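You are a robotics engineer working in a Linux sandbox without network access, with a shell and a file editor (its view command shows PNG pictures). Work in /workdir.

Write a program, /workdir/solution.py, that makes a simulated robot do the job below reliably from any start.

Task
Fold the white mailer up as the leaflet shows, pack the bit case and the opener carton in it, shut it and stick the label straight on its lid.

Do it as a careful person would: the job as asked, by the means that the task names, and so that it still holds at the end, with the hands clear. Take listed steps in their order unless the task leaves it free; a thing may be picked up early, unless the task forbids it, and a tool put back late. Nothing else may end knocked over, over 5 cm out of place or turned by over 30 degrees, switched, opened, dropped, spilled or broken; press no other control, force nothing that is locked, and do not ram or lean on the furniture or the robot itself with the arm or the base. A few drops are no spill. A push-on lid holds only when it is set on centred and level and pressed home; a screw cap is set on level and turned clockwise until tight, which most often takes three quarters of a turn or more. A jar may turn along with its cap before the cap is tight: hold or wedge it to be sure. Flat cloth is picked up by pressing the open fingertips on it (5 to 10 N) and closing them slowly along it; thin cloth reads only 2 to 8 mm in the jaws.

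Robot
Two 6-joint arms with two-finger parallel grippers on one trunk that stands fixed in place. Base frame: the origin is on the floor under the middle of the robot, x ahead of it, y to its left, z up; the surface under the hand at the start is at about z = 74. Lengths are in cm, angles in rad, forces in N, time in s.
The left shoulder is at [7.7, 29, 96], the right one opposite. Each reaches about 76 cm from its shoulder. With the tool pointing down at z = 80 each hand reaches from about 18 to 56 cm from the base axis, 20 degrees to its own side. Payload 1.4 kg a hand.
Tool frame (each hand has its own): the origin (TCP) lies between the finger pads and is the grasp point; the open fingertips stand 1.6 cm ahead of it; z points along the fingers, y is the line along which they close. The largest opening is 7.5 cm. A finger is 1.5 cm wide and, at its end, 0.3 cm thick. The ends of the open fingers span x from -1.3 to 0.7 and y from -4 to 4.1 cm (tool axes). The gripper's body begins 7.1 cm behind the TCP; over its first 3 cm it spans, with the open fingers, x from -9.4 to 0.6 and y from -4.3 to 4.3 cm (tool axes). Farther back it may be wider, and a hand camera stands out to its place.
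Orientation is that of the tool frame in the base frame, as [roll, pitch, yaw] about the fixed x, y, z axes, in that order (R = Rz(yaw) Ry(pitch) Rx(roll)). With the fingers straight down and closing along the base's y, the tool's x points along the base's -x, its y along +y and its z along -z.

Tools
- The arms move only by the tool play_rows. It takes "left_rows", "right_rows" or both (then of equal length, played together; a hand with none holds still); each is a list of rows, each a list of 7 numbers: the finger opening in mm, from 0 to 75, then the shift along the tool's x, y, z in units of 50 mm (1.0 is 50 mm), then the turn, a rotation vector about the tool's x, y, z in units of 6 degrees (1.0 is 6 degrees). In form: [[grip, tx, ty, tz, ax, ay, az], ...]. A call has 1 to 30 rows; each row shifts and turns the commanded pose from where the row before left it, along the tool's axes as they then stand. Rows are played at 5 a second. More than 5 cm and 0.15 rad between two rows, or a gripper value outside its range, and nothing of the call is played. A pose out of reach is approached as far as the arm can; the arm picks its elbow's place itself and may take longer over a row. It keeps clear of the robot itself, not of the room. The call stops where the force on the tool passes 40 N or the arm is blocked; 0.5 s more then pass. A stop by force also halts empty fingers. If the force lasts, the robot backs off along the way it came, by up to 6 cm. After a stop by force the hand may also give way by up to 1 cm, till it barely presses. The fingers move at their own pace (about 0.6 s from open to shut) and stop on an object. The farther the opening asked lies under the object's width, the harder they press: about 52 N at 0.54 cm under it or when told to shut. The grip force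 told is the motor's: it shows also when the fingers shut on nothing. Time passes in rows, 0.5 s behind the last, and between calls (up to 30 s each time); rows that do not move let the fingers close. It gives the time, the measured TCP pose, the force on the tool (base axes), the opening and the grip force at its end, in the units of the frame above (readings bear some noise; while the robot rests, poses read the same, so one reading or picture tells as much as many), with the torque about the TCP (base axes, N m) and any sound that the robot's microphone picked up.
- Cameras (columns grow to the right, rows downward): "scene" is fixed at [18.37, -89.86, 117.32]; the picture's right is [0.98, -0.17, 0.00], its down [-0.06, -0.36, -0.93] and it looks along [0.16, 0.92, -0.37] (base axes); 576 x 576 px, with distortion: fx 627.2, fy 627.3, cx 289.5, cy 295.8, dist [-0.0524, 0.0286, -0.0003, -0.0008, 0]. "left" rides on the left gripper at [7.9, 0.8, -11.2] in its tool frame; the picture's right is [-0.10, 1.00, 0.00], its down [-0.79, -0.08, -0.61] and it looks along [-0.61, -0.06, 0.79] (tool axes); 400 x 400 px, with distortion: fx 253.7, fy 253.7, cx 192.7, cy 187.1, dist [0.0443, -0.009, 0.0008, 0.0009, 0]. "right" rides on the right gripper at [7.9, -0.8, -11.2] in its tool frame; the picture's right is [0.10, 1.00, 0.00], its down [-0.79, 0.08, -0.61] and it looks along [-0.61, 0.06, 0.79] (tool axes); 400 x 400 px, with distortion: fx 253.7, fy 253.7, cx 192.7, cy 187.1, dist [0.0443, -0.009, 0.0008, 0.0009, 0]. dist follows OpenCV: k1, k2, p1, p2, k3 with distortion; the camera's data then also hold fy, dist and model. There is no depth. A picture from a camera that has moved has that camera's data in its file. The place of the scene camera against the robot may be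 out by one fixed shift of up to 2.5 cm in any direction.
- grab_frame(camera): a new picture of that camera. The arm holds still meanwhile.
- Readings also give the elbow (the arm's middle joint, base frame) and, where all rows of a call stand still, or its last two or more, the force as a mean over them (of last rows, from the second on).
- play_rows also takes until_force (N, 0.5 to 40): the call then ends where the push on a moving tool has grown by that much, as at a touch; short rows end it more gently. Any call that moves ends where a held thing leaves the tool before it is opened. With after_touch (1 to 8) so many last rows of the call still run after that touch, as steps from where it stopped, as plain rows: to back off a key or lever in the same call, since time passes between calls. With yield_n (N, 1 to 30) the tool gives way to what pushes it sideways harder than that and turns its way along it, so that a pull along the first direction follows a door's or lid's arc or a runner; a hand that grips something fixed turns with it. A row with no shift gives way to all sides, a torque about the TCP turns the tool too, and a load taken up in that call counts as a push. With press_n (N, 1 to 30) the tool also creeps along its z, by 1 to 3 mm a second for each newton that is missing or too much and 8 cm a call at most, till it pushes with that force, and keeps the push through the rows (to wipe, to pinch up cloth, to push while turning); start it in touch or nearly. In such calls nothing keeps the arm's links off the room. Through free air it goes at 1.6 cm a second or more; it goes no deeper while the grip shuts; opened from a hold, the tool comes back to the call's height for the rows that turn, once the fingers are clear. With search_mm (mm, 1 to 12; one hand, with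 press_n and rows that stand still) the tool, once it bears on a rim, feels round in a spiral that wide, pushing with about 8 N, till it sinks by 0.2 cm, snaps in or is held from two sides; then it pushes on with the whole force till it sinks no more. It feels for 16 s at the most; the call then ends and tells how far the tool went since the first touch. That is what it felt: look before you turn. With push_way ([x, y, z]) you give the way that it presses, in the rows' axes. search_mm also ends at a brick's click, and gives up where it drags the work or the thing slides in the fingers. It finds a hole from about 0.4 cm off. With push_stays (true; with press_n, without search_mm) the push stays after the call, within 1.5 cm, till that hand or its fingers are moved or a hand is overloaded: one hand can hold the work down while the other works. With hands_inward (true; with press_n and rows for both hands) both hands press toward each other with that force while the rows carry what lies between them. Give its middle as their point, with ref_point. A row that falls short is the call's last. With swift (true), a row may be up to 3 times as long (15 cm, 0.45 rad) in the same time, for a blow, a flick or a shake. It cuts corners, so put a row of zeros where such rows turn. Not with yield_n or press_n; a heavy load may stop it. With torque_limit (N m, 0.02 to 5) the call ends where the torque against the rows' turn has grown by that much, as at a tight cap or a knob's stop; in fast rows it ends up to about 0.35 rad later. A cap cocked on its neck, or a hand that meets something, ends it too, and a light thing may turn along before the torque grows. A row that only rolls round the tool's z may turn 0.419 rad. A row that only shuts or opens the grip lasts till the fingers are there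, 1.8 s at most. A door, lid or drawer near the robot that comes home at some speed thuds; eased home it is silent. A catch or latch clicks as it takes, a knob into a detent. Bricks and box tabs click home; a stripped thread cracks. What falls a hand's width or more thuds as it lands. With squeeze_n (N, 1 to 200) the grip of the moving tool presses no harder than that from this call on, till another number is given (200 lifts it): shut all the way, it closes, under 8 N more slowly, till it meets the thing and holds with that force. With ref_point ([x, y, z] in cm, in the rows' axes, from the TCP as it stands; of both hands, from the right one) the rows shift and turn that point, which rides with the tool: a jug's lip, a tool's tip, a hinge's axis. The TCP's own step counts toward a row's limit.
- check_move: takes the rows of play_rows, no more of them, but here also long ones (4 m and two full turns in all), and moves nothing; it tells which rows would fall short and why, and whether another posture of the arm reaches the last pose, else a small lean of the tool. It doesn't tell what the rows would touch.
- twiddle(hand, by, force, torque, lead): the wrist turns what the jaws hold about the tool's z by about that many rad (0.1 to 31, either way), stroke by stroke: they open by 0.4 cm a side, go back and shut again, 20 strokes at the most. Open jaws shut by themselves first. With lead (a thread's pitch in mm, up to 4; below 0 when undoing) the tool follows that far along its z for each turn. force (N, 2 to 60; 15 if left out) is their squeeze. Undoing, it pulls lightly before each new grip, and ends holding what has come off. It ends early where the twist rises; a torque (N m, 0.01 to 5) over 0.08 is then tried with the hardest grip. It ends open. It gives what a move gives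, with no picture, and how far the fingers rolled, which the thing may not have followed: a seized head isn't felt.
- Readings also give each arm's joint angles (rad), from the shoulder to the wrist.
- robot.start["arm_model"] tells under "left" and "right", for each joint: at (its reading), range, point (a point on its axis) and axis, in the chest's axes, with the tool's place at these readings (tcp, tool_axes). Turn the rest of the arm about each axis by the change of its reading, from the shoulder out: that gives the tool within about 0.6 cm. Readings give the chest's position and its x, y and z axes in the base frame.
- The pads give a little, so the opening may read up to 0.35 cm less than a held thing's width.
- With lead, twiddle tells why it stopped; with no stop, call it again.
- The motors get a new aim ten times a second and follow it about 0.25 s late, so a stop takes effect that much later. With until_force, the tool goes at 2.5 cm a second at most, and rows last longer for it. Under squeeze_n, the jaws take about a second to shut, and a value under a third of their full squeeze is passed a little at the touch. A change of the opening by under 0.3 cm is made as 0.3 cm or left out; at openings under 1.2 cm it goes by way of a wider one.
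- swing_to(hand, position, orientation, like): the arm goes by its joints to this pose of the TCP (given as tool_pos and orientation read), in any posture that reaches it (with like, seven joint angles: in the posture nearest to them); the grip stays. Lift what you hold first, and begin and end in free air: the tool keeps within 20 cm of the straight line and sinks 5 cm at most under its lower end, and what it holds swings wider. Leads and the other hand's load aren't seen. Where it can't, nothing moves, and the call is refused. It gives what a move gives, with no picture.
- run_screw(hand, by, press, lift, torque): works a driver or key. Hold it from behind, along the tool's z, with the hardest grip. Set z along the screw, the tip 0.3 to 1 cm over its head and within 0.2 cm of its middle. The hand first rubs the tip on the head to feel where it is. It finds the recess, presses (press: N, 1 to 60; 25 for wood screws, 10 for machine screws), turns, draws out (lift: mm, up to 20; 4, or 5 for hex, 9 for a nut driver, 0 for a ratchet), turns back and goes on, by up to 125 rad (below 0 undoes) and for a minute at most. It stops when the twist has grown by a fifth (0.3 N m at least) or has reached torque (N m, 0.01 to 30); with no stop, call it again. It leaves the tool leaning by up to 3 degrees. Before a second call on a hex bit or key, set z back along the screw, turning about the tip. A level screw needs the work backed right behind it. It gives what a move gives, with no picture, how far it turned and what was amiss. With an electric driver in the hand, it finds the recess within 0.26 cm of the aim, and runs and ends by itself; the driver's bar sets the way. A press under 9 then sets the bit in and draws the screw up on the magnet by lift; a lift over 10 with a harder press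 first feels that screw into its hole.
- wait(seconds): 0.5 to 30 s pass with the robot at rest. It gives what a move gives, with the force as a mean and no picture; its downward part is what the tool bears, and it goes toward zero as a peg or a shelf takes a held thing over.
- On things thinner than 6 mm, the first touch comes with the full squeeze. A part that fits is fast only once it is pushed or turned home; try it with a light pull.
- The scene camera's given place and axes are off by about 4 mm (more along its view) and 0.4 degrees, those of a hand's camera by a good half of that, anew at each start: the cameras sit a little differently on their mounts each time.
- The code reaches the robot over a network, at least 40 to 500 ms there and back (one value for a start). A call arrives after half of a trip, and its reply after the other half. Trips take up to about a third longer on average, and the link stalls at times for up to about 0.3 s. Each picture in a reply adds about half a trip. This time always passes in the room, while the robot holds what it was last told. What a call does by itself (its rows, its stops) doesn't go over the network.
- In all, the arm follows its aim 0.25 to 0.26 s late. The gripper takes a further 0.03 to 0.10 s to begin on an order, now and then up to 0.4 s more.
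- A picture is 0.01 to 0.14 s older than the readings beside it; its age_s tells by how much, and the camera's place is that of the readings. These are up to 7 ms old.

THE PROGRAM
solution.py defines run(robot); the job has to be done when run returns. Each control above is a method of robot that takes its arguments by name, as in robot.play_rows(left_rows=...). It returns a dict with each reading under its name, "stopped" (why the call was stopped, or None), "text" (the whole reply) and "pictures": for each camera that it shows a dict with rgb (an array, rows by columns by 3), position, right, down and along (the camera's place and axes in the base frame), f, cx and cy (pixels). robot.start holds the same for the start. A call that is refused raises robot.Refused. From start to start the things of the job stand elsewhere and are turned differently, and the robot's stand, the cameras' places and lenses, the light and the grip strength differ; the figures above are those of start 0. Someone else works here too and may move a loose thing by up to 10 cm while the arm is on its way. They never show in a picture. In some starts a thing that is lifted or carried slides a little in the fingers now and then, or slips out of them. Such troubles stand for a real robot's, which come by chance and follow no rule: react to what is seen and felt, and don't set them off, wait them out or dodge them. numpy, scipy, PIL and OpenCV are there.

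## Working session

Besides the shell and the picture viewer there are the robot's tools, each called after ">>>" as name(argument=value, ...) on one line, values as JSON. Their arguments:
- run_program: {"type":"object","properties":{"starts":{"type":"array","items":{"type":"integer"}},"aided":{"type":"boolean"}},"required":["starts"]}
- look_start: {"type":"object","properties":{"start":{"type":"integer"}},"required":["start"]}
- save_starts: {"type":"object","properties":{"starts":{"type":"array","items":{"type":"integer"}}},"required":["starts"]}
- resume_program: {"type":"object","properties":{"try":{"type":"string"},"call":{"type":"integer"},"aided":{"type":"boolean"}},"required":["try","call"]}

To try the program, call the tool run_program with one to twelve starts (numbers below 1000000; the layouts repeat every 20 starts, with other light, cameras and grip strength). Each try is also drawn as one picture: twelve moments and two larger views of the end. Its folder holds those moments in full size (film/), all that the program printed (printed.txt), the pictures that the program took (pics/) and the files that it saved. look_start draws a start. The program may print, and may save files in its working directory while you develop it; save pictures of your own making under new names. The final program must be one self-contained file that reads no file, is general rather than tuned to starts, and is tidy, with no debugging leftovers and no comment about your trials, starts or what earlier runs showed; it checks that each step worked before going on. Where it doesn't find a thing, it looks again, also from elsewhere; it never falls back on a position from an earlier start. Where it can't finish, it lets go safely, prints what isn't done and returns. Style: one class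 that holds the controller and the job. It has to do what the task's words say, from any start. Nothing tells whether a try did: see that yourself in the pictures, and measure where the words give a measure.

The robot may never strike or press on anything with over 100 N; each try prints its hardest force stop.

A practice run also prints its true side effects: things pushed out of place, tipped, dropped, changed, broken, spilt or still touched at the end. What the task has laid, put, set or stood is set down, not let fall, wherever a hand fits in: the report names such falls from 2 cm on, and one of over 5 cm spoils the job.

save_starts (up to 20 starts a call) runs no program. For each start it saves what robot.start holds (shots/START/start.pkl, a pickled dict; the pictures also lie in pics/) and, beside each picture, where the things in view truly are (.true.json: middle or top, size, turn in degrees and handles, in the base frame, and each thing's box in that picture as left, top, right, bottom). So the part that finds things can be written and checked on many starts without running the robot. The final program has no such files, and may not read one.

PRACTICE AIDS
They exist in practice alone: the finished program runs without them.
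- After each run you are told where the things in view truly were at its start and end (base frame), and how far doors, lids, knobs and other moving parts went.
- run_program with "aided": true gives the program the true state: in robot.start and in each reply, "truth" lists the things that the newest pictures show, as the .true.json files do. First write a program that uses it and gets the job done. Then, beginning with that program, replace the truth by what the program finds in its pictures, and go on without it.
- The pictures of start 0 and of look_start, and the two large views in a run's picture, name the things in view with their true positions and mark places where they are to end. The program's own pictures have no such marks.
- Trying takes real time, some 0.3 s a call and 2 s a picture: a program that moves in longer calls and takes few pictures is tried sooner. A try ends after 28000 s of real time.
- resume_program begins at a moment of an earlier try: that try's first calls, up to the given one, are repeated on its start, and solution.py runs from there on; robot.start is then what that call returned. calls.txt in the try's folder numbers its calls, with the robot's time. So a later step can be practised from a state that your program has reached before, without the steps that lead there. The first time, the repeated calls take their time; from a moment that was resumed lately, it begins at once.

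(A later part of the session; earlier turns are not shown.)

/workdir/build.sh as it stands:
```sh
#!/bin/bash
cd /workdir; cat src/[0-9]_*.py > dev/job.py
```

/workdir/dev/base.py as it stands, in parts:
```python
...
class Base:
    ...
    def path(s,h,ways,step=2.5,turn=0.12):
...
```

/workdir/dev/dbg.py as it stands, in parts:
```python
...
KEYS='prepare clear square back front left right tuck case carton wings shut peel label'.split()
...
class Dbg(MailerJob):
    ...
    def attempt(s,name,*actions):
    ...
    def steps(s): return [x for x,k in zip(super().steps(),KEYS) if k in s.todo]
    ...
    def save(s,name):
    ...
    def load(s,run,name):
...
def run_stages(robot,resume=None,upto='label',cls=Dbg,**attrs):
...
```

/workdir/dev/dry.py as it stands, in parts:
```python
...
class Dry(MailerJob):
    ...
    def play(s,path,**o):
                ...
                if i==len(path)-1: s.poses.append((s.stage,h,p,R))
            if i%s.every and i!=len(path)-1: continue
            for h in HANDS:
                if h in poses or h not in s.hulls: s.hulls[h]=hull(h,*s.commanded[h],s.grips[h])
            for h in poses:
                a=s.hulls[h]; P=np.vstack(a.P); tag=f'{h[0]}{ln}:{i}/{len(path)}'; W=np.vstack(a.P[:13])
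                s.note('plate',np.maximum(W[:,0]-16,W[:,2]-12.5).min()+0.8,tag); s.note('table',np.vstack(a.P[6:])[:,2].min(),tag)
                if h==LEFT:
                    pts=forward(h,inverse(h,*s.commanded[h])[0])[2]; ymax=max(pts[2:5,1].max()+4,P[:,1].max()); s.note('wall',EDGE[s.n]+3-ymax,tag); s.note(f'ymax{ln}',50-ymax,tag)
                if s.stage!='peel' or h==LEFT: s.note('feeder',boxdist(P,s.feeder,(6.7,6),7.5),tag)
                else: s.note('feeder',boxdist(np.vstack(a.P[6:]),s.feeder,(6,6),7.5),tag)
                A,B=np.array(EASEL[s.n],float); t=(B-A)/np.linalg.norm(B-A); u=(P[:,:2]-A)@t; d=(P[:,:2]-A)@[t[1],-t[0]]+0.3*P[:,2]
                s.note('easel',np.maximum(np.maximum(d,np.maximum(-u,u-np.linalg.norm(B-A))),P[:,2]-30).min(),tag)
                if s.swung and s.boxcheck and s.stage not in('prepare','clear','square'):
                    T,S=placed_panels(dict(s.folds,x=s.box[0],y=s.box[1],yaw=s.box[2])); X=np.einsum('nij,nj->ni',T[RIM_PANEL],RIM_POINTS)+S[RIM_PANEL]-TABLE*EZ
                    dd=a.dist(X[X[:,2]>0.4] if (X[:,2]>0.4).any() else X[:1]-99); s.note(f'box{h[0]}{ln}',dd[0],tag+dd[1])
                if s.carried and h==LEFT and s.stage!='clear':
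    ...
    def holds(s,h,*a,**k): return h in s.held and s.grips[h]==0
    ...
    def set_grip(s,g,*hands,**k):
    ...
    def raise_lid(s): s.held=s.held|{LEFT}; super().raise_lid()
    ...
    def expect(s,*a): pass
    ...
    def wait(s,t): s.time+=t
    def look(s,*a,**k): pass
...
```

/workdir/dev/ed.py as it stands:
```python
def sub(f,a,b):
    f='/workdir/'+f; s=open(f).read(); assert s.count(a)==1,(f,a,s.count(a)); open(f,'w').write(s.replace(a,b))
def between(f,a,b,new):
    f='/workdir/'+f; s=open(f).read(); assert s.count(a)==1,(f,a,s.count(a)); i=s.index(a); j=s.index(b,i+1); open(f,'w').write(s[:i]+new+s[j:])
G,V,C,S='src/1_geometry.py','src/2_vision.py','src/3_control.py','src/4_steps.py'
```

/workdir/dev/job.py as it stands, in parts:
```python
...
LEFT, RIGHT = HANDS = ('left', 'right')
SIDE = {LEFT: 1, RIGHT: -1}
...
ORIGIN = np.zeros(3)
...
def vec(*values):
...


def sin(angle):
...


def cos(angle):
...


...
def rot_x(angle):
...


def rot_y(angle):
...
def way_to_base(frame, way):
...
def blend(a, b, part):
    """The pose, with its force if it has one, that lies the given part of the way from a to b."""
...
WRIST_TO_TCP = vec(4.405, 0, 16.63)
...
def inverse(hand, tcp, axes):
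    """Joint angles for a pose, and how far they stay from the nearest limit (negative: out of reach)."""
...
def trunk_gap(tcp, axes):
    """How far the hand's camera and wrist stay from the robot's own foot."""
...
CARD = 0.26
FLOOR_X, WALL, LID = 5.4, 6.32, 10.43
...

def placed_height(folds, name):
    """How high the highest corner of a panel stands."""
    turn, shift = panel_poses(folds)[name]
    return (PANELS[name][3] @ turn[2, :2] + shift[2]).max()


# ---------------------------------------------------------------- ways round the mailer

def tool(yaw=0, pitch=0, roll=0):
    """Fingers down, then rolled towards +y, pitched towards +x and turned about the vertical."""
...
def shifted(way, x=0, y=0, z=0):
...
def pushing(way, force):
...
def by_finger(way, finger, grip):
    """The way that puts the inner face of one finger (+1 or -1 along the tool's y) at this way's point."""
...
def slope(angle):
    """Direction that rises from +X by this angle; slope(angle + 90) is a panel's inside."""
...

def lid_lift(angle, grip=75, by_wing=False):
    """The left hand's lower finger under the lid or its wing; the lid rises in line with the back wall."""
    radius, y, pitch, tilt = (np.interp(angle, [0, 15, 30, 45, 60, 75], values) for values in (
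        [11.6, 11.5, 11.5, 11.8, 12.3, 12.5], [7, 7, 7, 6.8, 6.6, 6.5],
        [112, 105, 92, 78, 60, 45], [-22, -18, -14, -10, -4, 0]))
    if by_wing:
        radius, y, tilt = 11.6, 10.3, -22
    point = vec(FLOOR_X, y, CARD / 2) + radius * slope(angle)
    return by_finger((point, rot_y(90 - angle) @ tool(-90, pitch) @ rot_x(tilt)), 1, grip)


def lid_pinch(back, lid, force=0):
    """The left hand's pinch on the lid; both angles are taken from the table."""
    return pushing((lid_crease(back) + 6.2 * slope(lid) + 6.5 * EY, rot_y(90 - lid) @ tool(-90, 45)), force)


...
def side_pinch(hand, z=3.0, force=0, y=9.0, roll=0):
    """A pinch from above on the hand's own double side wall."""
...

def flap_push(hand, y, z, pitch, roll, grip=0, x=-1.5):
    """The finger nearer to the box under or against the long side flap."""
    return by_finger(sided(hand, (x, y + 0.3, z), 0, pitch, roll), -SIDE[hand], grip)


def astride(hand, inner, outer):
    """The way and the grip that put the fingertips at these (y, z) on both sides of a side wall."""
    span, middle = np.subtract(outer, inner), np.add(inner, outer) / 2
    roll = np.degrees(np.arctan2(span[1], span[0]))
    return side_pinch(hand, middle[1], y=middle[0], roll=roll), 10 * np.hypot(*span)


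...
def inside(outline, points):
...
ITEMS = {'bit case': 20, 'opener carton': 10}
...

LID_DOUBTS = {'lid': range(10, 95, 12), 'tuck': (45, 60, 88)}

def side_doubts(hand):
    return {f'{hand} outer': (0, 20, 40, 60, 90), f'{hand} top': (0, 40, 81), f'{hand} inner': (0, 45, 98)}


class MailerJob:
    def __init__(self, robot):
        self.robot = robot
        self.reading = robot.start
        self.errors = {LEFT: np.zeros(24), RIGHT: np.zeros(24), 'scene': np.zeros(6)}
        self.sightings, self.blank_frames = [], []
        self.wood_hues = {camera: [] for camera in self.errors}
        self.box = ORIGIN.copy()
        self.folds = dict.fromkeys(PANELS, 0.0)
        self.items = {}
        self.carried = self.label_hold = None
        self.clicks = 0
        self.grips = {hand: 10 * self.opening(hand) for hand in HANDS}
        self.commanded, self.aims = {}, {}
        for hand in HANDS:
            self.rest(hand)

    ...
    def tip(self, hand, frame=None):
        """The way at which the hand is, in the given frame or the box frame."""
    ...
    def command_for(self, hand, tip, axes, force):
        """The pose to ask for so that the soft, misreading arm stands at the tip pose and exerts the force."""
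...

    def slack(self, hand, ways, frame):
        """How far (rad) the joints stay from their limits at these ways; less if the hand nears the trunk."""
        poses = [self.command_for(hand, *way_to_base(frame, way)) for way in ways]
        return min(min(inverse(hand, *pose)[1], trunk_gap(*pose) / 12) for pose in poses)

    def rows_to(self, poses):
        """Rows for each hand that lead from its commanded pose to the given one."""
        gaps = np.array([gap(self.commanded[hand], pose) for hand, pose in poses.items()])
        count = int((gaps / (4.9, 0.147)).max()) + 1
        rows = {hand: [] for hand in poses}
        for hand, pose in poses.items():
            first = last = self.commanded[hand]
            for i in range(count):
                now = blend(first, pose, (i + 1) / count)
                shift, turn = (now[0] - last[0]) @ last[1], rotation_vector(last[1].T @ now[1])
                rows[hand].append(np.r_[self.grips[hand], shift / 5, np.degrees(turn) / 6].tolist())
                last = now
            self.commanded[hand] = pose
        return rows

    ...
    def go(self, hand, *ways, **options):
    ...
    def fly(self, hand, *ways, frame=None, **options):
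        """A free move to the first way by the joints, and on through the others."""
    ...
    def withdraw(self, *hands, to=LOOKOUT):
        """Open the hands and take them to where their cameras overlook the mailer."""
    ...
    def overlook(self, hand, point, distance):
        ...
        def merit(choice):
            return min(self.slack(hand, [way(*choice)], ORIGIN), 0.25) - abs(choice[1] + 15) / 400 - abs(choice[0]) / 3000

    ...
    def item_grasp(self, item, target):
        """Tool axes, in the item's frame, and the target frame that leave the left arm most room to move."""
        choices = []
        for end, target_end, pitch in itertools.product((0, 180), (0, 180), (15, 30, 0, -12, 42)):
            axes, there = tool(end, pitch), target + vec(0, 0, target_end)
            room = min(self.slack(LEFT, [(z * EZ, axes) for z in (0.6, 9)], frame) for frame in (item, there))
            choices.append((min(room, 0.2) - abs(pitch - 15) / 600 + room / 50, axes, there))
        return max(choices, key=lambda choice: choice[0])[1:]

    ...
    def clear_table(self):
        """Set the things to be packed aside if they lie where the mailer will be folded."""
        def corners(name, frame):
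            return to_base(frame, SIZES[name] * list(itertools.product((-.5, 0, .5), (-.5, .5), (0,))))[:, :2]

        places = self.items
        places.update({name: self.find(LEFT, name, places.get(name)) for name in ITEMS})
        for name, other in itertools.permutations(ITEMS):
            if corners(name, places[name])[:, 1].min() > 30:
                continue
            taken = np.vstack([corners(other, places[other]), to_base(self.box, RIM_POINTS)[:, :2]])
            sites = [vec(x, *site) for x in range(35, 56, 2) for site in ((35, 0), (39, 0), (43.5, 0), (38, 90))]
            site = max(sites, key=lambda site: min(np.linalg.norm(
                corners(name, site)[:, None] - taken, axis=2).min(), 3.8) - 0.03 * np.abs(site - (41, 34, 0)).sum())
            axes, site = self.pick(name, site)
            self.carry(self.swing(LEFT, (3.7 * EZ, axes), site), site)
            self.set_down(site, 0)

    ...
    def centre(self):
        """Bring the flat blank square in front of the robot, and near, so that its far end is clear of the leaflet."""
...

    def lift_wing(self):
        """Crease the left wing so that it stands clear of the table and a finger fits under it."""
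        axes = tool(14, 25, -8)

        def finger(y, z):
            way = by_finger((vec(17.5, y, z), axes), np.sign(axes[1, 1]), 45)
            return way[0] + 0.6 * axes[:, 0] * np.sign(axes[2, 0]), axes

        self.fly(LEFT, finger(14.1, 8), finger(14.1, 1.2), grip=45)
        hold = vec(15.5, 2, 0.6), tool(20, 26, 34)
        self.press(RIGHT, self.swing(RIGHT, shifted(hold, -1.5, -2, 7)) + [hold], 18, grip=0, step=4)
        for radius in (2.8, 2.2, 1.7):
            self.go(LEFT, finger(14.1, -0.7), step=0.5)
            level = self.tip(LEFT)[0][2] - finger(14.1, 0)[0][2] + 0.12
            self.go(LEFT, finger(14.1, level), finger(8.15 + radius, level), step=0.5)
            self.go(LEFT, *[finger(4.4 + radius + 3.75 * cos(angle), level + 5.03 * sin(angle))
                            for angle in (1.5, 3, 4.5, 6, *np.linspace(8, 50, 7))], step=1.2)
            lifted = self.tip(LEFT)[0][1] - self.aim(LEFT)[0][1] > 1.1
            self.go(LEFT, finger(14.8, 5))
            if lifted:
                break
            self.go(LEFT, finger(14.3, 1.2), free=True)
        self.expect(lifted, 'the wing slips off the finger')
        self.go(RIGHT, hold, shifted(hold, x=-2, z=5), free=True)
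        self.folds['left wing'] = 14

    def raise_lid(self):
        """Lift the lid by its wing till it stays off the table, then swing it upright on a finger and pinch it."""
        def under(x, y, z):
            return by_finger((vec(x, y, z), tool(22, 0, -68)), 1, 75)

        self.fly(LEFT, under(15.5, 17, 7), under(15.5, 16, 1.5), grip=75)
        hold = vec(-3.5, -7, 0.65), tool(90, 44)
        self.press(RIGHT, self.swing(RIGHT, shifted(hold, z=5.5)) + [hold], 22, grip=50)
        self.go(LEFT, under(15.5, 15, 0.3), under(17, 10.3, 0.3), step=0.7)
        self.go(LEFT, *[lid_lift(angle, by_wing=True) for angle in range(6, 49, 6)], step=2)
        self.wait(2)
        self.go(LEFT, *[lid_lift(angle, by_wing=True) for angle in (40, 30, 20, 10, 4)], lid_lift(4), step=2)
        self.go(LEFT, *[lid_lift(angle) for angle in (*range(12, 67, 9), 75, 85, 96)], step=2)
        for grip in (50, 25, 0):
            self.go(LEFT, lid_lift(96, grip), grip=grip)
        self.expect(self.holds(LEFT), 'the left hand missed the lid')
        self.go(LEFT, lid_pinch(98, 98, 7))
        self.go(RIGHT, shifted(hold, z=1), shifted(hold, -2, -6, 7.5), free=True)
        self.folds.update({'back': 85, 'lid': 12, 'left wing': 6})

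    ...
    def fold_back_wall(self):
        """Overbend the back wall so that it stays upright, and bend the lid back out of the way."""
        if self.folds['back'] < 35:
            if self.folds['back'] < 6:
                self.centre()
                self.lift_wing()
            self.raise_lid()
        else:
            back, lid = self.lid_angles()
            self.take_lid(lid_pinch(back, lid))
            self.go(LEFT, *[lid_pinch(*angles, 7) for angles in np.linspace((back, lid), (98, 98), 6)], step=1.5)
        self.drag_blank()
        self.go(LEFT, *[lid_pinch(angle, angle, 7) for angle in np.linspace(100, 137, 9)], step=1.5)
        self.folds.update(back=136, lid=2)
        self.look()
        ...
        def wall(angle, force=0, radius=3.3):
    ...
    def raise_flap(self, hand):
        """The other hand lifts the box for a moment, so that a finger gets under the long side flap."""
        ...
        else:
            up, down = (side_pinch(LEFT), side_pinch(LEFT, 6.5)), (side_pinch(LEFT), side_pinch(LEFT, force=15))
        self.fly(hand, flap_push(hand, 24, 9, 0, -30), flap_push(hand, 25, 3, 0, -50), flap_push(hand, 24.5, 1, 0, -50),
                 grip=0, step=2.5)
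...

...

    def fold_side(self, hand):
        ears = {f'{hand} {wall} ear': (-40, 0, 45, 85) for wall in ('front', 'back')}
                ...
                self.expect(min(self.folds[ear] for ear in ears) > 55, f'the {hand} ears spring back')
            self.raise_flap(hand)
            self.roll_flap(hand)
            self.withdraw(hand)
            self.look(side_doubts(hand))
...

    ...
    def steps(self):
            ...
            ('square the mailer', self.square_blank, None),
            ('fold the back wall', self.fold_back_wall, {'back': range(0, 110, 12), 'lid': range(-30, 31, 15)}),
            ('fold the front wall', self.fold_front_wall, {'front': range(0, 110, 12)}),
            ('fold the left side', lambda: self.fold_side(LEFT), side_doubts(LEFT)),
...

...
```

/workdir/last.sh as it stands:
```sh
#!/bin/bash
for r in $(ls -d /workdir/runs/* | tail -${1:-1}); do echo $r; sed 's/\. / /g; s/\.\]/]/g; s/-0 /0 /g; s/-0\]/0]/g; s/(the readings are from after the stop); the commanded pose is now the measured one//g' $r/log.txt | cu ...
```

```bash
cd /workdir/dev && python3 - <<'E'
from ed import *
# --- wing
between(G,'def lid_lift(','def lid_pinch(','''def wing_reach(wing):
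    """The y to which a fingertip on the table fits under the left wing, when that stands at this angle."""
    return 8.15 + max(0.55 / np.tan(np.radians(max(wing, 14))), 1)


def lid_lift(angle, grip=75, wing=None):
    """The left hand's lower finger under the lid, or its wing if given; the lid rises in line with the back wall."""
    radius, y, pitch, tilt = (np.interp(angle, [0, 15, 30, 45, 60, 75], values) for values in (
        [11.6, 11.5, 11.5, 11.8, 12.3, 12.5], [7, 7, 7, 6.8, 6.6, 6.5],
        [112, 105, 92, 78, 60, 45], [-22, -18, -14, -10, -4, 0]))
    if wing is not None:
        radius, y, tilt = 11.6, wing_reach(wing), -22
    point = vec(FLOOR_X, y, CARD / 2) + radius * slope(angle)
    return by_finger((point, rot_y(90 - angle) @ tool(-90, pitch) @ rot_x(tilt)), 1, grip)


''')
sub(S,'def lift_wing(self):','def lift_wing(self, radius):')
between(S,"        for radius in (2.8, 2.2, 1.7):\n            self.go(LEFT, finger(14.1, -0.7)","    def raise_lid(self):",'''        self.go(LEFT, finger(14.1, -0.7), step=0.5)
        level = self.tip(LEFT)[0][2] - finger(14.1, 0)[0][2] + 0.12
        self.go(LEFT, finger(14.1, level), finger(8.15 + radius, level), step=0.5)
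        self.go(LEFT, *[finger(4.4 + radius + 3.75 * cos(angle), level + 5.03 * sin(angle))
                        for angle in (1.5, 3, 4.5, 6, *np.linspace(8, 50, 7))], finger(14.8, 5), step=1.2)
        self.go(RIGHT, hold, shifted(hold, x=-2, z=5), free=True)
        self.folds['left wing'] = 14
        self.withdraw(*HANDS)
        self.look(WING_DOUBTS)

''')
sub(S,"""        self.go(LEFT, under(15.5, 15, 0.3), under(17, 10.3, 0.3), step=0.7)
        self.go(LEFT, *[lid_lift(angle, by_wing=True) for angle in range(6, 49, 6)], step=2)
        self.wait(2)
        self.go(LEFT, *[lid_lift(angle, by_wing=True) for angle in (40, 30, 20, 10, 4)], lid_lift(4), step=2)
""","""        wing = self.folds['left wing']
        self.go(LEFT, under(15.5, 15, 0.3), under(17, wing_reach(wing), 0.3), step=0.7)
        self.go(LEFT, *[lid_lift(angle, wing=wing) for angle in range(6, 49, 6)], step=2)
        self.wait(2)
        self.go(LEFT, *[lid_lift(angle, wing=wing) for angle in (40, 30, 20, 10, 4)], lid_lift(4), step=2)
""")
sub(S,"""                self.centre()
                self.lift_wing()
""","""                self.centre()
                for radius in (2.6, 2.1, 1.7):
                    if self.folds['left wing'] < 10:
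                        self.lift_wing(radius)
                self.expect(self.folds['left wing'] >= 10, 'the wing slips off the finger')
""")
sub(S,"{'back': range(0, 110, 12), 'lid': range(-30, 31, 15)}),","\n             {'back': range(0, 110, 12), 'lid': range(-30, 31, 15), **WING_DOUBTS}),")
sub(S,"self.fold_back_wall, \n","self.fold_back_wall,\n")
sub(C,"LID_DOUBTS = ","WING_DOUBTS = {'left wing': (2, 15, 30)}\nLID_DOUBTS = ")
sub(C,"{f'{hand} outer': (0, 20, 40, 60, 90), f'{hand} top': (0, 40, 81), f'{hand} inner': (0, 45, 98)}",
      "{f'{hand} outer': (0, 16, 33, 50, 90), f'{hand} top': (0, 15, 38, 81), f'{hand} inner': (0, 30, 70, 98)}")
# --- flap
between(G,'def flap_push(','def astride(','''def flap_push(hand, y, z, roll, pitch=0, grip=0):
    """The finger farther from the box under or against the long side flap."""
    side = SIDE[hand]
    return by_finger((vec(-1, side * y, z), rot_x(side * roll) @ tool(0, pitch)), side, grip)


def palm_press(hand, z, force=0):
    """The fingers slant down on both sides of the side wall, so that the palm between them meets its top."""
    return pushing((vec(3, SIDE[hand] * 9, z), tool(0, 44)), force)


''')
between(S,"        self.fly(hand, flap_push(hand, 24, 9, 0, -30)","    def fold_side(self, hand):",'''        self.fly(hand, flap_push(hand, 24, 9, -30), flap_push(hand, 25, 3, -40), flap_push(hand, 24.8, 1, -42),
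                 grip=0, step=2.5)
        self.go(holder, *up)
        self.go(hand, flap_push(hand, 20.6, 0.9, -50), flap_push(hand, 15, 0.8, -54), step=1)
        self.go(holder, *down, step=1)
        self.go(hand, flap_push(hand, 14.6, 2.7, -54, 10), step=0.7)
        for name, angle in (('outer', 27), ('top', 10), ('inner', 10)):
            self.folds[f'{hand} {name}'] = max(self.folds[f'{hand} {name}'], angle)
        self.look(side_doubts(hand))
        self.expect(self.holds(holder, most=1.3), 'the mailer slipped from the fingers')
        self.expect(self.folds[f'{hand} outer'] > 10, 'the finger did not get under the side flap')

    def roll_flap(self, hand):
        """One finger stands the flap's outer wall up while the other rolls the rest over the ears and down inside."""
        for place in ((12.9, 4, -55, 20, 0), (12.4, 4.4, -55, 24, 20), (11.9, 4.8, -55, 27, 38), (11.4, 5, -55, 30, 56)):
            self.go(hand, flap_push(hand, *place), grip=place[-1], step=0.7)
        self.go(hand, *[flap_push(hand, y, z, roll, 33, 60) for y, z, roll in (
            (10.7, 5.1, -45), (10.1, 4.9, -33), (9.8, 4.5, -23))], grip=60, step=0.7)
        for inner, outer in (((4, 5.8), (9.8, 4.3)), ((4.6, 4.2), (9.7, 3.7)), ((5.2, 3.2), (9.8, 3.3)),
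                             ((6, 2.4), (9.8, 2.8)), ((6.8, 2.3), (9.8, 2.6))):
            way, grip = astride(hand, inner, outer)
            self.go(hand, way, grip=grip, step=0.5)
        self.go(hand, side_pinch(hand, 2.4, y=8.6, roll=5), grip=0)
        self.go(hand, side_pinch(hand, 2.4), step=0.15)
        self.expect(self.holds(hand, 0.7, 1.3), f'the {hand} side flap did not roll over')

    def seat_tabs(self, hand):
        """Guide the double wall between the fingers and press on its top till both its tabs click into the floor."""
        self.set_grip(13, hand)
        self.go(hand, blend(side_pinch(hand, 3.4), palm_press(hand, 2.6), 0.5), palm_press(hand, 2.4), step=0.7)
        for grip in (9.5, 8.5, 10.5):
            if self.clicks >= 2:
                break
            self.go(hand, palm_press(hand, 1.4), step=0.3)
            self.set_grip(grip, hand)
            for step in range(2, 16):
                self.go(hand, palm_press(hand, 1.4 - 0.08 * step, 2.2 * step), step=0.15)
                if self.clicks >= 2 or np.linalg.norm(self.reading[f'{hand}_contact_force']) > 33:
                    break
            self.go(hand, palm_press(hand, 1.6))
            self.set_grip(13, hand)
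        self.set_grip(35, hand)
        self.go(hand, side_pinch(hand, 10.5), free=True)
        angles = (90, 81, 98, 89, 89) if self.clicks >= 2 else (50, 38, 70, 85, 85)
        self.folds.update(zip((f'{hand} {name}' for name in ('outer', 'top', 'inner', 'front ear', 'back ear')), angles),
                          front=89)

''')
sub(S,"""            self.raise_flap(hand)
            self.roll_flap(hand)
""","""            self.clicks = 0
            self.raise_flap(hand)
            self.roll_flap(hand)
            self.seat_tabs(hand)
""")
between(G,'def placed_height(','# ---------------------------------------------------------------- ways round','')
# --- wall
sub(S,"((35, 0), (39, 0), (43.5, 0), (38, 90))]","((35, 0), (39, 0), (37.5, 90))]")
sub(S,"axis=2).min(), 3.8) - 0.03 * np.abs(site - (41, 34, 0)).sum())","axis=2).min(), 3.3) - 0.03 * np.abs(site - wish).sum())")
sub(S,"        for name, other in itertools.permutations(ITEMS):\n","        for (name, other), wish in zip(itertools.permutations(ITEMS), ((36, 34, 0), (49, 34, 0))):\n")
between(C,'    def slack(','    def rows_to(','''    def slack(self, hand, ways, frame):
        """How much room (rad) the joints have at these ways; less near the trunk or far aside, where a wall may be."""
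        poses = [self.command_for(hand, *way_to_base(frame, way)) for way in ways]
        aside = max(abs(tcp - axes @ WRIST_TO_TCP)[1] for tcp, axes in poses)
        return min(0.25, *(min(inverse(hand, *pose)[1], trunk_gap(*pose) / 12) for pose in poses)) - max(aside - 41, 0) / 100

''')
sub(C,"min(self.slack(hand, [way(*choice)], ORIGIN), 0.25) - abs","self.slack(hand, [way(*choice)], ORIGIN) - abs")
sub(S,"choices.append((min(room, 0.2) - abs(pitch - 15) / 600 + room / 50, axes, there))","choices.append((room - abs(pitch - 15) / 500, axes, there))")
E
sed -i "s/s.note(f'ymax{ln}',50-ymax,tag)/pass/" dry.py
cd .. && ./build.sh && cd tmp && grep -n "placed_height" ../dev/job.py; time python3 ../dev/dry.py "range(20)"
```

```text
time 806 calls 396 {'prepare': 49, 'clear': 132, 'square': 133, 'back': 301, 'front': 148, 'left': 293, 'right': 321, 'tuck': 74, 'case': 118, 'carton': 82, 'wings': 133, 'shut': 107, 'peel': 58, 'label': 250}
('prepare', 'reach') 6 7.3@5[l72:0/8j4] 7.7@8[r72:0/8j4] 7.8@15[l72:0/8j4] 8.2@4[l72:0/8j4] 8.7@14[r72:0/8j4]
('square', 'reach') 1 1.8@19[r67:11/12j4]
('square', 'feeder') 1 1.7@12[r72:6/8]
('back', 'reach') 20 5.2@0[l1321:2/5j3] 5.2@1[l1321:2/5j3] 5.2@2[l1321:2/5j3] 5.2@3[l1321:2/5j3] 5.2@4[l1321:2/5j3]
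('front', 'plate') 20 1.2@0[r1352:12/13] 1.2@1[r1352:12/13] 1.2@2[r1352:12/13] 1.2@3[r1352:12/13] 1.2@4[r1352:12/13]
('front', 'feeder') 1 1.9@14[r1380:15/16]
('left', 'reach') 20 7.7@0[l1418:16/20j3] 7.7@1[l1418:16/20j3] 7.7@2[l1418:16/20j3] 7.7@3[l1418:16/20j3] 7.7@4[l1418:16/20j3]
('left', 'item') 17 0.6@15[l1437:8/11] 0.8@12[l1437:6/11] 0.8@14[l1437:6/11] 0.9@1[l1437:6/11] 0.9@2[l1437:6/11]
('left', 'wall') 1 3.0@13[l1434:15/16]
('right', 'table') 20 0.9@0[r1470:0/1] 0.9@1[r1470:0/1] 0.9@2[r1470:0/1] 0.9@3[r1470:0/1] 0.9@4[r1470:0/1]
('case', 'item') 1 0.9@12[l1157:8/9]
('wings', 'reach') 20 7.8@0[l1614:2/3j6] 7.8@1[l1614:2/3j6] 7.8@2[l1614:2/3j6] 7.8@3[l1614:2/3j6] 7.8@4[l1614:2/3j6]
('wings', 'feeder') 1 1.2@12[r1614:0/3]
('shut', 'hands') 20 1.4@0[1644:4/17] 1.4@1[1644:4/17] 1.4@2[1644:4/17] 1.4@3[1644:4/17] 1.4@4[1644:4/17]
('peel', 'reach') 2 5.3@0[r1680:27/28j3] 7.6@13[r1680:0/23j4]
('peel', 'plate') 1 1.1@0[r1680:27/28]
('label', 'reach') 20 -4.4@9[r1717:6/7j6] -0.9@13[r1717:6/7j6] -0.6@0[r1718:0/2j6] 0.9@8[r1717:6/7j6] 1.4@10[r1717:6/7j6]
('label', 'feeder') 4 1.7@5[r1692:8/12] 1.8@11[r1692:6/12] 1.9@8[r1692:4/19] 1.9@14[r1692:8/12]
real	1m57.835s
user	1m57.140s
sys	0m0.288s
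```

```bash
cd /workdir && grep -H "== left" runs/111_start*/log.txt; cat > solution.py <<E
import sys; sys.path.insert(0,'/workdir/dev')
from dbg import *
class One(Dbg):
    def complete(s,name,step,doubts):
        s.stage=KEYS[[x[0] for x in MailerJob.steps(s)].index(name)]; s.save(s.stage); return s.attempt(name,step)
def run(robot): run_stages(robot,resume=('111_start7','left'),upto='right',cls=One)
E
```

```text
runs/111_start10/log.txt:== left call 167
runs/111_start13/log.txt:== left call 217
runs/111_start17/log.txt:== left call 198
runs/111_start7/log.txt:== left call 201
runs/111_start9/log.txt:== left call 196
```

>>> resume_program(try="111_start7", call=201, aided=true)

```text
start 7: the program ran to its end; ended at 518 s after 119 calls; force stops 0; side effects: swap box left side is still touched; swap box left inner is still touched; picture: runs/117_start7/film.png
truly, at the start (base frame, cm): white mailer middle [35.2, -14.4, 74.1], turned -94.0 degrees; bit case middle [37.1, 23.4, 74.9], turned -102.0 degrees; white mailer inside top [35.6, -14.4, 74.3], turned -94.0 degrees; opener carton middle [48.1, 13.2, 74.9], turned 125.0 degrees; label middle [46.0, -46.6, 81.5], turned -105.0 degrees; white mailer left inner wall middle [36.5, 5.0, 74.1], turned to 0.0 degrees (shut 90.0, open 0.0); white mailer left wall top middle [36.3, 1.6, 74.1], turned to 0.0 degrees (shut 90.0, open 0.0); white mailer left outer wall middle [36.0, -1.9, 74.1], turned to -0.0 degrees (shut 90.0, open 0.0); white mailer left front ear middle [27.6, -2.5, 74.1], turned to -0.0 degrees (shut 90.0, open 0.0); white mailer right front ear middle [26.1, -25.2, 74.1], turned to -0.0 degrees (shut 90.0, open 0.0); white mailer right outer wall middle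 [34.4, -26.8, 74.1], turned to -0.0 degrees (shut 90.0, open 0.0); white mailer right wall top middle [34.1, -30.3, 74.1], turned to 0.0 degrees (shut 90.0, open 0.0); white mailer right inner wall middle [33.9, -33.7, 74.1], turned to 0.0 degrees (shut 90.0, open 0.0); white mailer front wall middle [26.7, -13.8, 74.1], turned to 0.0 degrees (shut 90.0, open 0.0); white mailer left back ear middle [44.3, -3.6, 74.1], turned to 0.0 degrees (shut 90.0, open 0.0); white mailer right back ear middle [42.8, -26.3, 74.1], turned to 0.0 degrees (shut 90.0, open 0.0)
truly, at the end (base frame, cm): white mailer middle [39.2, 17.3, 74.2], turned -88.0 degrees; bit case middle [40.9, 35.0, 74.9], turned -1.0 degrees; opener carton middle [40.8, 43.8, 74.9], turned 179.0 degrees; label middle [46.0, -46.6, 81.5], turned -105.0 degrees; white mailer left front ear middle [35.8, 26.2, 77.2], turned to 89.5 degrees (shut 90.0, open 0.0); white mailer left inner wall middle [38.9, 26.0, 77.5], turned to 100.2 degrees (shut 90.0, open 0.0); white mailer left outer wall middle [38.9, 26.7, 77.3], turned to 89.7 degrees (shut 90.0, open 0.0); white mailer left wall top middle [38.9, 26.3, 80.5], turned to 80.2 degrees (shut 90.0, open 0.0); white mailer left back ear middle [42.3, 26.4, 77.4], turned to 89.5 degrees (shut 90.0, open 0.0); white mailer front wall middle [33.7, 17.1, 77.3], turned to 88.7 degrees (shut 90.0, open 0.0); white mailer back wall middle [44.9, 17.5, 77.3], turned to 83.6 degrees (shut 90.0, open 0.0); white mailer left lid wing middle [47.3, 28.1, 85.2], turned to 10.9 degrees (shut 90.0, open 0.0); white mailer lid middle [48.0, 17.6, 84.9], turned to -24.3 degrees (shut 90.0, open 0.0); white mailer right wall top middle [39.5, 8.3, 80.5], turned to 82.1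 degrees (shut 90.0, open 0.0); white mailer right inner wall middle [39.5, 8.7, 77.5], turned to 97.2 degrees (shut 90.0, open 0.0); white mailer right lid wing middle [48.3, 7.1, 84.9], turned to 0.0 degrees (shut 90.0, open 0.0)
truly, parts that move: white mailer left inner wall turns from 90 (shut) to 0 (open) degrees: 0 at the start, 0 to 117.8 on the way, 100.2 at the end; white mailer left wall top turns from 90 (shut) to 0 (open) degrees: 0 at the start, 0 to 80.5 on the way, 80.2 at the end; white mailer left outer wall turns from 90 (shut) to 0 (open) degrees: -0 at the start, -0 to 90.4 on the way, 89.7 at the end; white mailer left front ear turns from 90 (shut) to 0 (open) degrees: -0 at the start, -68.1 to 135.3 on the way, 89.5 at the end; white mailer right front ear turns from 90 (shut) to 0 (open) degrees: -0 at the start, -68.1 to 140.9 on the way, 89.5 at the end; white mailer right outer wall turns from 90 (shut) to 0 (open) degrees: -0 at the start, -0 to 90.4 on the way, 89.6 at the end; white mailer right wall top turns from 90 (shut) to 0 (open) degrees: 0 at the start, 0 to 89.3 on the way, 82.1 at the end; white mailer right inner wall turns from 90 (shut) to 0 (open) degrees: 0 at the start, 0 to 110.4 on the way, 97.2 at the end
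```

```bash
cd /workdir && W=150 ./last.sh 1 | grep -v fold_ears | cut -d' ' -f1,3- | sed 's/:1[0-9]*//'
```

```text
/workdir/runs/117_start7
== call 201
202 hold_by_front R[-5.3 -4.5 3.4] e[0 0 0] F[-1 0 1] o0.22 
203 hold_by_front R[-5.1 -4.4 3.1] e[0.1 0.1 -0.2] F[1 2 15] o0.22 | box[0.1 0.2 0.3]
204 fold_side L[-1 20.9 14.8] e[0 -0.1 -0.2] F[1 0 -2] o7.47 
207 fold_side [40.1 3.5 8.8] back88 w0.03 279/312 ERR [0.1 0.3 0.5] 
216 fold_side L[-0.7 20.9 14.8] e[0.3 -0.1 -0.2] F[3 0 0] o7.47 
219 fold_side [40.1 3.2 8.6] back82 Lbe81 w0.03 287/343 ERR [0.1 0 0.3] Lfe+8
220 raise_flap L[-1.1 25.1 1.1] e[-0.1 0.3 0.1] F[-1 0 1] o0.0 | box[-0.1  0  -0.3]
221 raise_flap R[-7.3 -4.6 6.3] e[-0.4 -0.1 -0.2] F[0 0 -5] o0.22 | front 62 Rfe -30 box[-0.5 -0.6 -1 ]t3
222 raise_flap L[-0.6 15.6 0.3] e[0.4 0.6 -0.5] F[0 4 2] o0.0 | front 65 Louter 9 Ltop 12 Linner 12 box[-0.8 -3.7 -3.9]t8
223 raise_flap R[-5.4 -5.7 3.1] e[0 -1.2 -0.3] F[-4 -10 26] o0.22 | front 90 Louter 0 Ltop 23 Linner 25 Rfe -27 box[ 0.3 -1.6 -1.4]
224 raise_flap L[-1 14.8 2.6] e[0 0.2 -0.1] F[3 1 -2] o0.0 | Louter 14 Ltop 18 Linner 19
227 raise_flap [40.5 1.7 7.3] Louter21 Rfe-29 w0.02 194/219 ERR [-0.1 0.1 0.1] Lfe+7 Louter+6 Ltop-6 Linner-7
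228 roll_flap L[-1.1 13.4 3.4] e[-0.1 0.5 -0.6] F[1 3 -2] o0.0 | Lfe 84 Louter 38 Ltop 10 Linner 10 box[ 0.2 -0.1 -0.6]
229 roll_flap L[-1.2 12.3 4.7] e[-0.2 0.4 -0.5] F[0 1 -2] o2.0 | Lfe 88 Lbe 83 Louter 66
230 roll_flap L[-1.1 11 6.2] e[-0.1 0.2 -0.2] F[2 1 -3] o3.77 | Lbe 88 Louter 82
231 roll_flap L[-1.1 9.9 7.4] e[-0.1 0.1 0.1] F[1 0 -4] o5.59 | Lfe 89 Lbe 89 Louter 88 Ltop 11
232 roll_flap L[-0.8 7.1 6.1] e[0.2 0.1 0.4] F[-3 3 2] o5.99 | Louter 90 Ltop 62 Linner 26
233 roll_flap L[-0.7 6.8 5.5] e[0.3 -0.1 0.5] F[-3 3 2] o5.99 | Ltop 64 Linner 35
234 roll_flap L[-0.7 6.6 4.4] e[0.3 -0.5 0.4] F[-2 3 3] o5.11 | Ltop 68 Linner 51
235 roll_flap L[-0.6 6.8 3.6] e[0.4 -0.7 0.3] F[1 -1 1] o4.59 | back 82 Ltop 70 Linner 63
236 roll_flap L[-0.7 7.4 2.9] e[0.3 -0.5 0.3] F[-1 2 2] o3.81 | Ltop 72 Linner 76
237 roll_flap L[-0.7 7.8 2.8] e[0.3 -0.5 0.3] F[0 -2 2] o3.0 | Linner 84
238 roll_flap L[-0.7 8.5 2.6] e[0.3 -0.1 0.2] F[-1 3 2] o0.93 | Ltop 67 Linner 113
239 roll_flap L[-0.6 8.7 2.7] e[0.4 -0.3 0.3] F[3 -7 -1] o0.81 | Ltop 62 Linner 118
240 seat_tabs L[-0.8 8.6 2.6] e[0.2 -0.4 0.2] F[2 -2 -1] o1.33 | Linner 112
241 seat_tabs L[2.7 8.6 2.4] e[-0.3 -0.4 0 ] F[-1 -1 3] o1.33 | Ltop 64 Linner 111
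242 seat_tabs L[2.9 8.7 1.7] e[-0.1 -0.3 0.3] F[-3 0 3] o1.33 | Ltop 66
243 seat_tabs L[3 8.8 1.7] e[0 -0.2 0.3] F[-2 -1 4] o0.93 | Linner 113
244 seat_tabs L[2.9 8.8 1.5] e[-0.1 -0.2 0.2] F[-1 0 7] o0.96 | Ltop 68
245 seat_tabs L[2.9 8.8 1.3] e[-0.1 -0.2 0.1] F[-4 0 15] o0.93 | Ltop 74 Linner 107
246 seat_tabs L[2.9 8.8 1.2] e[-0.1 -0.2 0.2] F[-5 0 21] o0.93 | Ltop 77 Linner 103
247 seat_tabs L[2.8 8.8 1.2] e[-0.2 -0.2 0.2] F[-3 -3 19] o0.93 | Ltop 80 Linner 101
248 seat_tabs L[2.8 8.7 1.1] e[-0.2 -0.3 0.2] F[-4 1 26] o0.96  heard: click, click
249 seat_tabs L[3 8.8 1.5] e[0 -0.2 -0.1] F[1 -1 -4] o0.93 
250 seat_tabs L[3 8.8 1.6] e[0 -0.2 0 ] F[1 -2 -3] o1.33 
251 seat_tabs L[3 8.8 1.6] e[0 -0.2 0 ] F[0 1 -1] o3.55 
252 seat_tabs L[-1 8.9 10.6] e[0 -0.1 0.1] F[0 1 -1] o3.55 
253 fold_side L[-1 21.3 14.8] e[0 0.3 -0.2] F[2 -1 -3] o7.51 
256 fold_side [40.8 2.1 6.8] w0.04 245/272 ERR [0.1 0.4 0.1] 
== call 256
257 hold_by_side L[-1.2 8.9 8.3] e[-0.2 -0.1 0.3] F[0 0 2] o3.51 | box[-0.1 -0.2 -0.1]
258 hold_by_side L[-1.3 8.9 3 ] e[-0.3 -0.1 0 ] F[-1 0 3] o3.51 
259 hold_by_side L[-1.3 8.7 3 ] e[-0.3 -0.3 0 ] F[-2 1 0] o0.89 | box[-0.2 0   0.4]
260 hold_by_side R[-5.5 -4.6 3.2] e[-0.1 -0.1 -0.1] F[3 3 -2] o3.03 
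261 hold_by_side R[-8 -15.9 14 ] e[0 0.1 0 ] F[4 1 1] o3.03 
262 hold_by_side L[-1.4 9 3.3] e[-0.4 0 -0.3] F[1 -1 -3] o0.85 | box[-0.3  0.2 -0.1]
263 hold_by_side L[-1.3 9 2.8] e[-0.3 0 -0.2] F[-3 2 21] o0.85 | box[0.2 0.5 0.3]
264 fold_side R[-1 -21.1 15.1] e[0 -0.1 0.1] F[-5 -4 -2] o7.47 
267 fold_side [38.2 16.6 0.4] Lwing8 w0.02 248/293 ERR [0 -0.4 0.2] 
276 fold_side R[-1.1 -20.8 15.1] e[-0.1 0.2 0.1] F[1 1 -2] o7.47 
279 fold_side [38.3 16.8 0.2] w0.02 230/280 ERR [0 -0.2 0 ] Rfe+4
280 raise_flap R[-1 -25 1.1] e[0 -0.2 0.1] F[-3 -1 2] o0.0 | box[0   0.2  0 ]
281 raise_flap L[-1.4 9.1 6.3] e[-0.4 0.1 -0.2] F[0 0 -4] o0.85 | box[-0.3  0.5  0 ]t1
282 raise_flap R[-0.9 -15.5 0.5] e[0.1 -0.5 -0.3] F[-2 -4 2] o0.0 | Router 13 Rtop 10 Rinner 9 box[-0.4  2   1.2]t4
283 raise_flap L[-1.3 9.3 2.8] e[-0.3 0.3 -0.2] F[-4 1 24] o0.85 | Router 21 box[0.1 0.9 0 ]
284 raise_flap R[-0.7 -14.8 2.4] e[0.3 -0.2 -0.3] F[3 0 -3] o0.0 | Router 28 box[-0.1  0.8 -1.1]
287 raise_flap [38 16.8 -0.9] w0.02 83/90 ERR [-0.1 -0.8 0 ] 
288 roll_flap R[-1 -13.2 3.5] e[0 -0.3 -0.5] F[3 0 -4] o0.0 | Rfe 84 Router 39 Rtop 8 Rinner 8 box[ 0.1  0.8 -0.6]
289 roll_flap R[-1.1 -12.4 4.5] e[-0.1 -0.6 -0.8] F[3 0 -3] o2.0 | Rfe 87 Router 60 Rtop 1 Rinner 1
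290 roll_flap R[-1.1 -11.6 5.3] e[-0.1 -0.8 -1 ] F[2 0 1] o3.77 | Rbe 87 Router 76
291 roll_flap R[-1.1 -10.3 6.8] e[-0.1 -0.5 -0.5] F[0 -1 -4] o5.59 | Rfe 90 Rbe 90 Router 90 Rtop 3
292 roll_flap R[-0.7 -7 5.9] e[0.3 0 0.2] F[-2 -4 2] o5.96 | Rtop 74 Rinner 11
293 roll_flap R[-0.7 -6.7 5.4] e[0.3 0.2 0.4] F[-1 -3 3] o5.96 | Rtop 84
294 roll_flap R[-0.6 -6.5 4.4] e[0.4 0.7 0.5] F[-1 -4 3] o5.18 | Rtop 87 Rinner 27
295 roll_flap R[-0.7 -6.9 3.6] e[0.3 0.6 0.4] F[-1 -3 4] o4.59 | back 83 Rinner 45
296 roll_flap R[-0.6 -7.2 2.9] e[0.4 0.7 0.3] F[-2 -5 2] o3.77 | Rtop 89 Rinner 60
297 roll_flap R[-0.6 -7.7 2.5] e[0.4 0.6 0.1] F[2 5 2] o3.0 | Rinner 70
298 roll_flap R[-0.6 -8 2.5] e[0.4 0.6 0.1] F[1 2 2] o0.89 | Rtop 73 Rinner 107 box[0.3 0.9 0.5]
299 roll_flap R[-0.5 -8.4 2.6] e[0.5 0.6 0.2] F[4 11 1] o0.89 | Rtop 70 Rinner 110 box[0.3 0.7 0 ]
300 seat_tabs R[-0.5 -8.2 2.6] e[0.5 0.8 0.2] F[-1 0 0] o1.29 | Rinner 104
301 seat_tabs R[2 -8.3 2.2] e[-1 0.7 -0.2] F[-2 4 3] o1.33 | box[1  0.7 3.4]
302 seat_tabs R[2.4 -8.3 1.6] e[-0.6 0.7 0.2] F[-4 1 6] o1.33 
303 seat_tabs R[2.4 -8.3 1.6] e[-0.6 0.7 0.2] F[-6 -1 7] o1.04 | Rinner 109
304 seat_tabs R[2.5 -8.3 1.4] e[-0.5 0.7 0.2] F[-7 -2 12] o1.04 
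305 seat_tabs R[2.5 -8.4 1.2] e[-0.5 0.6 0.1] F[-5 1 11] o1.07 
306 seat_tabs R[2.5 -8.4 1 ] e[-0.5 0.6 -0.1] F[-6 -1 12] o1.04 
307 seat_tabs R[2.5 -8.3 0.9] e[-0.5 0.7 -0.1] F[-6 -3 16] o1.04 
308 seat_tabs R[2.5 -8.3 0.8] e[-0.5 0.7 -0.1] F[-4 2 20] o1.04 
309 seat_tabs R[2.4 -8.4 0.7] e[-0.6 0.6 -0.1] F[-7 -3 21] o1.04 
310 seat_tabs R[2.4 -8.5 0.5] e[-0.6 0.5 -0.3] F[-6 -4 28] o1.04 
311 seat_tabs R[2.2 -8.7 0.2] e[-0.8 0.3 -0.5] F[-8 0 28] o1.04 
312 seat_tabs R[2.1 -8.8 -0.2] e[-0.9 0.2 -0.8] F[-5 -1 29] o1.0 | Rtop 83 Rinner 98 heard: click, click
313 seat_tabs R[2.5 -8.3 1.2] e[-0.5 0.7 -0.4] F[0 4 0] o1.0 
314 seat_tabs R[2.6 -8.4 1.3] e[-0.4 0.6 -0.3] F[1 5 -2] o1.29 
315 seat_tabs R[2.8 -8.8 1.4] e[-0.2 0.2 -0.2] F[1 4 -3] o3.51 
316 seat_tabs R[-0.9 -9.4 10.2] e[0.1 -0.4 -0.3] F[1 -1 -2] o3.51 
317 fold_side R[-1.2 -20.8 15 ] e[-0.2 0.2 0 ] F[4 3 1] o7.51 
320 fold_side [38.9 17.3 2.1] back85 lid-25 Router87 w0.02 185/220 ERR [-0.1 -0.2 0 ] 
== call 320
```

```bash
cd /workdir && cat > solution.py <<E
import cv2,numpy as np
def run(robot):
    ims=[]
    for c in ('scene','left','right'):
        r=robot.grab_frame(camera=c); ims.append(cv2.resize(r['pictures'][c]['rgb'][...,::-1],(576,576)))
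        print(c,[(t['name'][13:],t.get('now'),t['centre']) for t in r['truth'] if 'right' in t['name'] and 'wall' in t['name']])
    cv2.imwrite('/workdir/tmp/v.png',np.hstack(ims))
E
python3 - <<E
import pickle,numpy as np
from scipy.spatial.transform import Rotation as R
for t in pickle.load(open('/workdir/runs/117_start7/trace.pkl','rb')):
    if 242<=t['n']<=248 or 302<=t['n']<=313:
        h='left' if t['n']<260 else 'right'; r=t['reading']; p,A=t['tips'][h]
        print(t['n'],np.round(p,1),'pitch',np.round(np.degrees(np.arcsin(A[0,2])),1),'roll',np.round(np.degrees(np.arcsin(A[2,1])),1),'palm',np.round(p+A@(0.5,0,-7.9),2),r[h+'_torque'],r[h+'_finger_force'])
E
```

```text
242 [42.4 10.8  1.7] pitch 44.0 roll -1.3 palm [36.51 10.15  7.03] [-0.06, 0.0, 0.0] 0.3
243 [42.4 10.8  1.7] pitch 44.0 roll -0.9 palm [36.51 10.2   7.01] [0.03, 0.12, 0.03] 3.7
244 [42.3 10.8  1.5] pitch 44.0 roll -0.7 palm [36.49 10.24  6.77] [0.07, 0.28, -0.09] 4.2
245 [42.3 10.8  1.3] pitch 43.8 roll -0.7 palm [36.51 10.24  6.64] [0.34, 0.55, 0.15] 4.1
246 [42.3 10.9  1.2] pitch 43.8 roll -0.7 palm [36.45 10.25  6.56] [0.29, 0.9, 0.18] 3.7
247 [42.2 10.8  1.2] pitch 43.9 roll -1.1 palm [36.41 10.24  6.53] [0.46, 1.3, 0.42] 3.2
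248 [42.2 10.8  1.1] pitch 43.9 roll -1.1 palm [36.41 10.18  6.44] [0.19, 1.35, 0.13] 3.9
302 [40.3  8.5  1.6] pitch 43.3 roll 2.3 palm [34.52  8.29  7.04] [0.02, 0.12, 0.09] 3.9
303 [40.3  8.5  1.6] pitch 43.3 roll 1.8 palm [34.56  8.22  7.  ] [-0.11, 0.08, 0.1] 9.1
304 [40.4  8.5  1.4] pitch 43.4 roll 1.4 palm [34.58  8.24  6.81] [-0.12, 0.03, 0.15] 9.2
305 [40.4  8.4  1.2] pitch 43.4 roll 1.3 palm [34.63  8.24  6.61] [-0.15, -0.05, 0.12] 9.8
306 [40.4  8.4  1. ] pitch 43.5 roll 1.4 palm [34.62  8.2   6.41] [-0.17, -0.08, 0.13] 8.7
307 [40.4  8.5  0.9] pitch 43.4 roll 1.5 palm [34.62  8.23  6.27] [0.12, -0.01, 0.32] 9.2
308 [40.4  8.5  0.8] pitch 43.3 roll 1.5 palm [34.61  8.23  6.19] [-0.1, 0.27, 0.15] 9.0
309 [40.3  8.5  0.7] pitch 43.1 roll 1.4 palm [34.54  8.2   6.12] [0.14, 0.09, 0.32] 9.2
310 [40.3  8.4  0.5] pitch 43.1 roll 1.3 palm [34.5   8.11  5.91] [0.14, 0.51, 0.24] 9.5
311 [40.1  8.1  0.2] pitch 42.7 roll 1.0 palm [34.38  7.91  5.66] [-0.15, 0.31, 0.02] 8.3
312 [40.   8.  -0.2] pitch 42.1 roll 0.4 palm [34.29  7.85  5.3 ] [-0.15, 0.89, 0.04] 6.2
313 [40.4  8.5  1.2] pitch 43.2 roll 1.5 palm [34.65  8.31  6.61] [-0.18, -0.16, 0.11] 6.8
```

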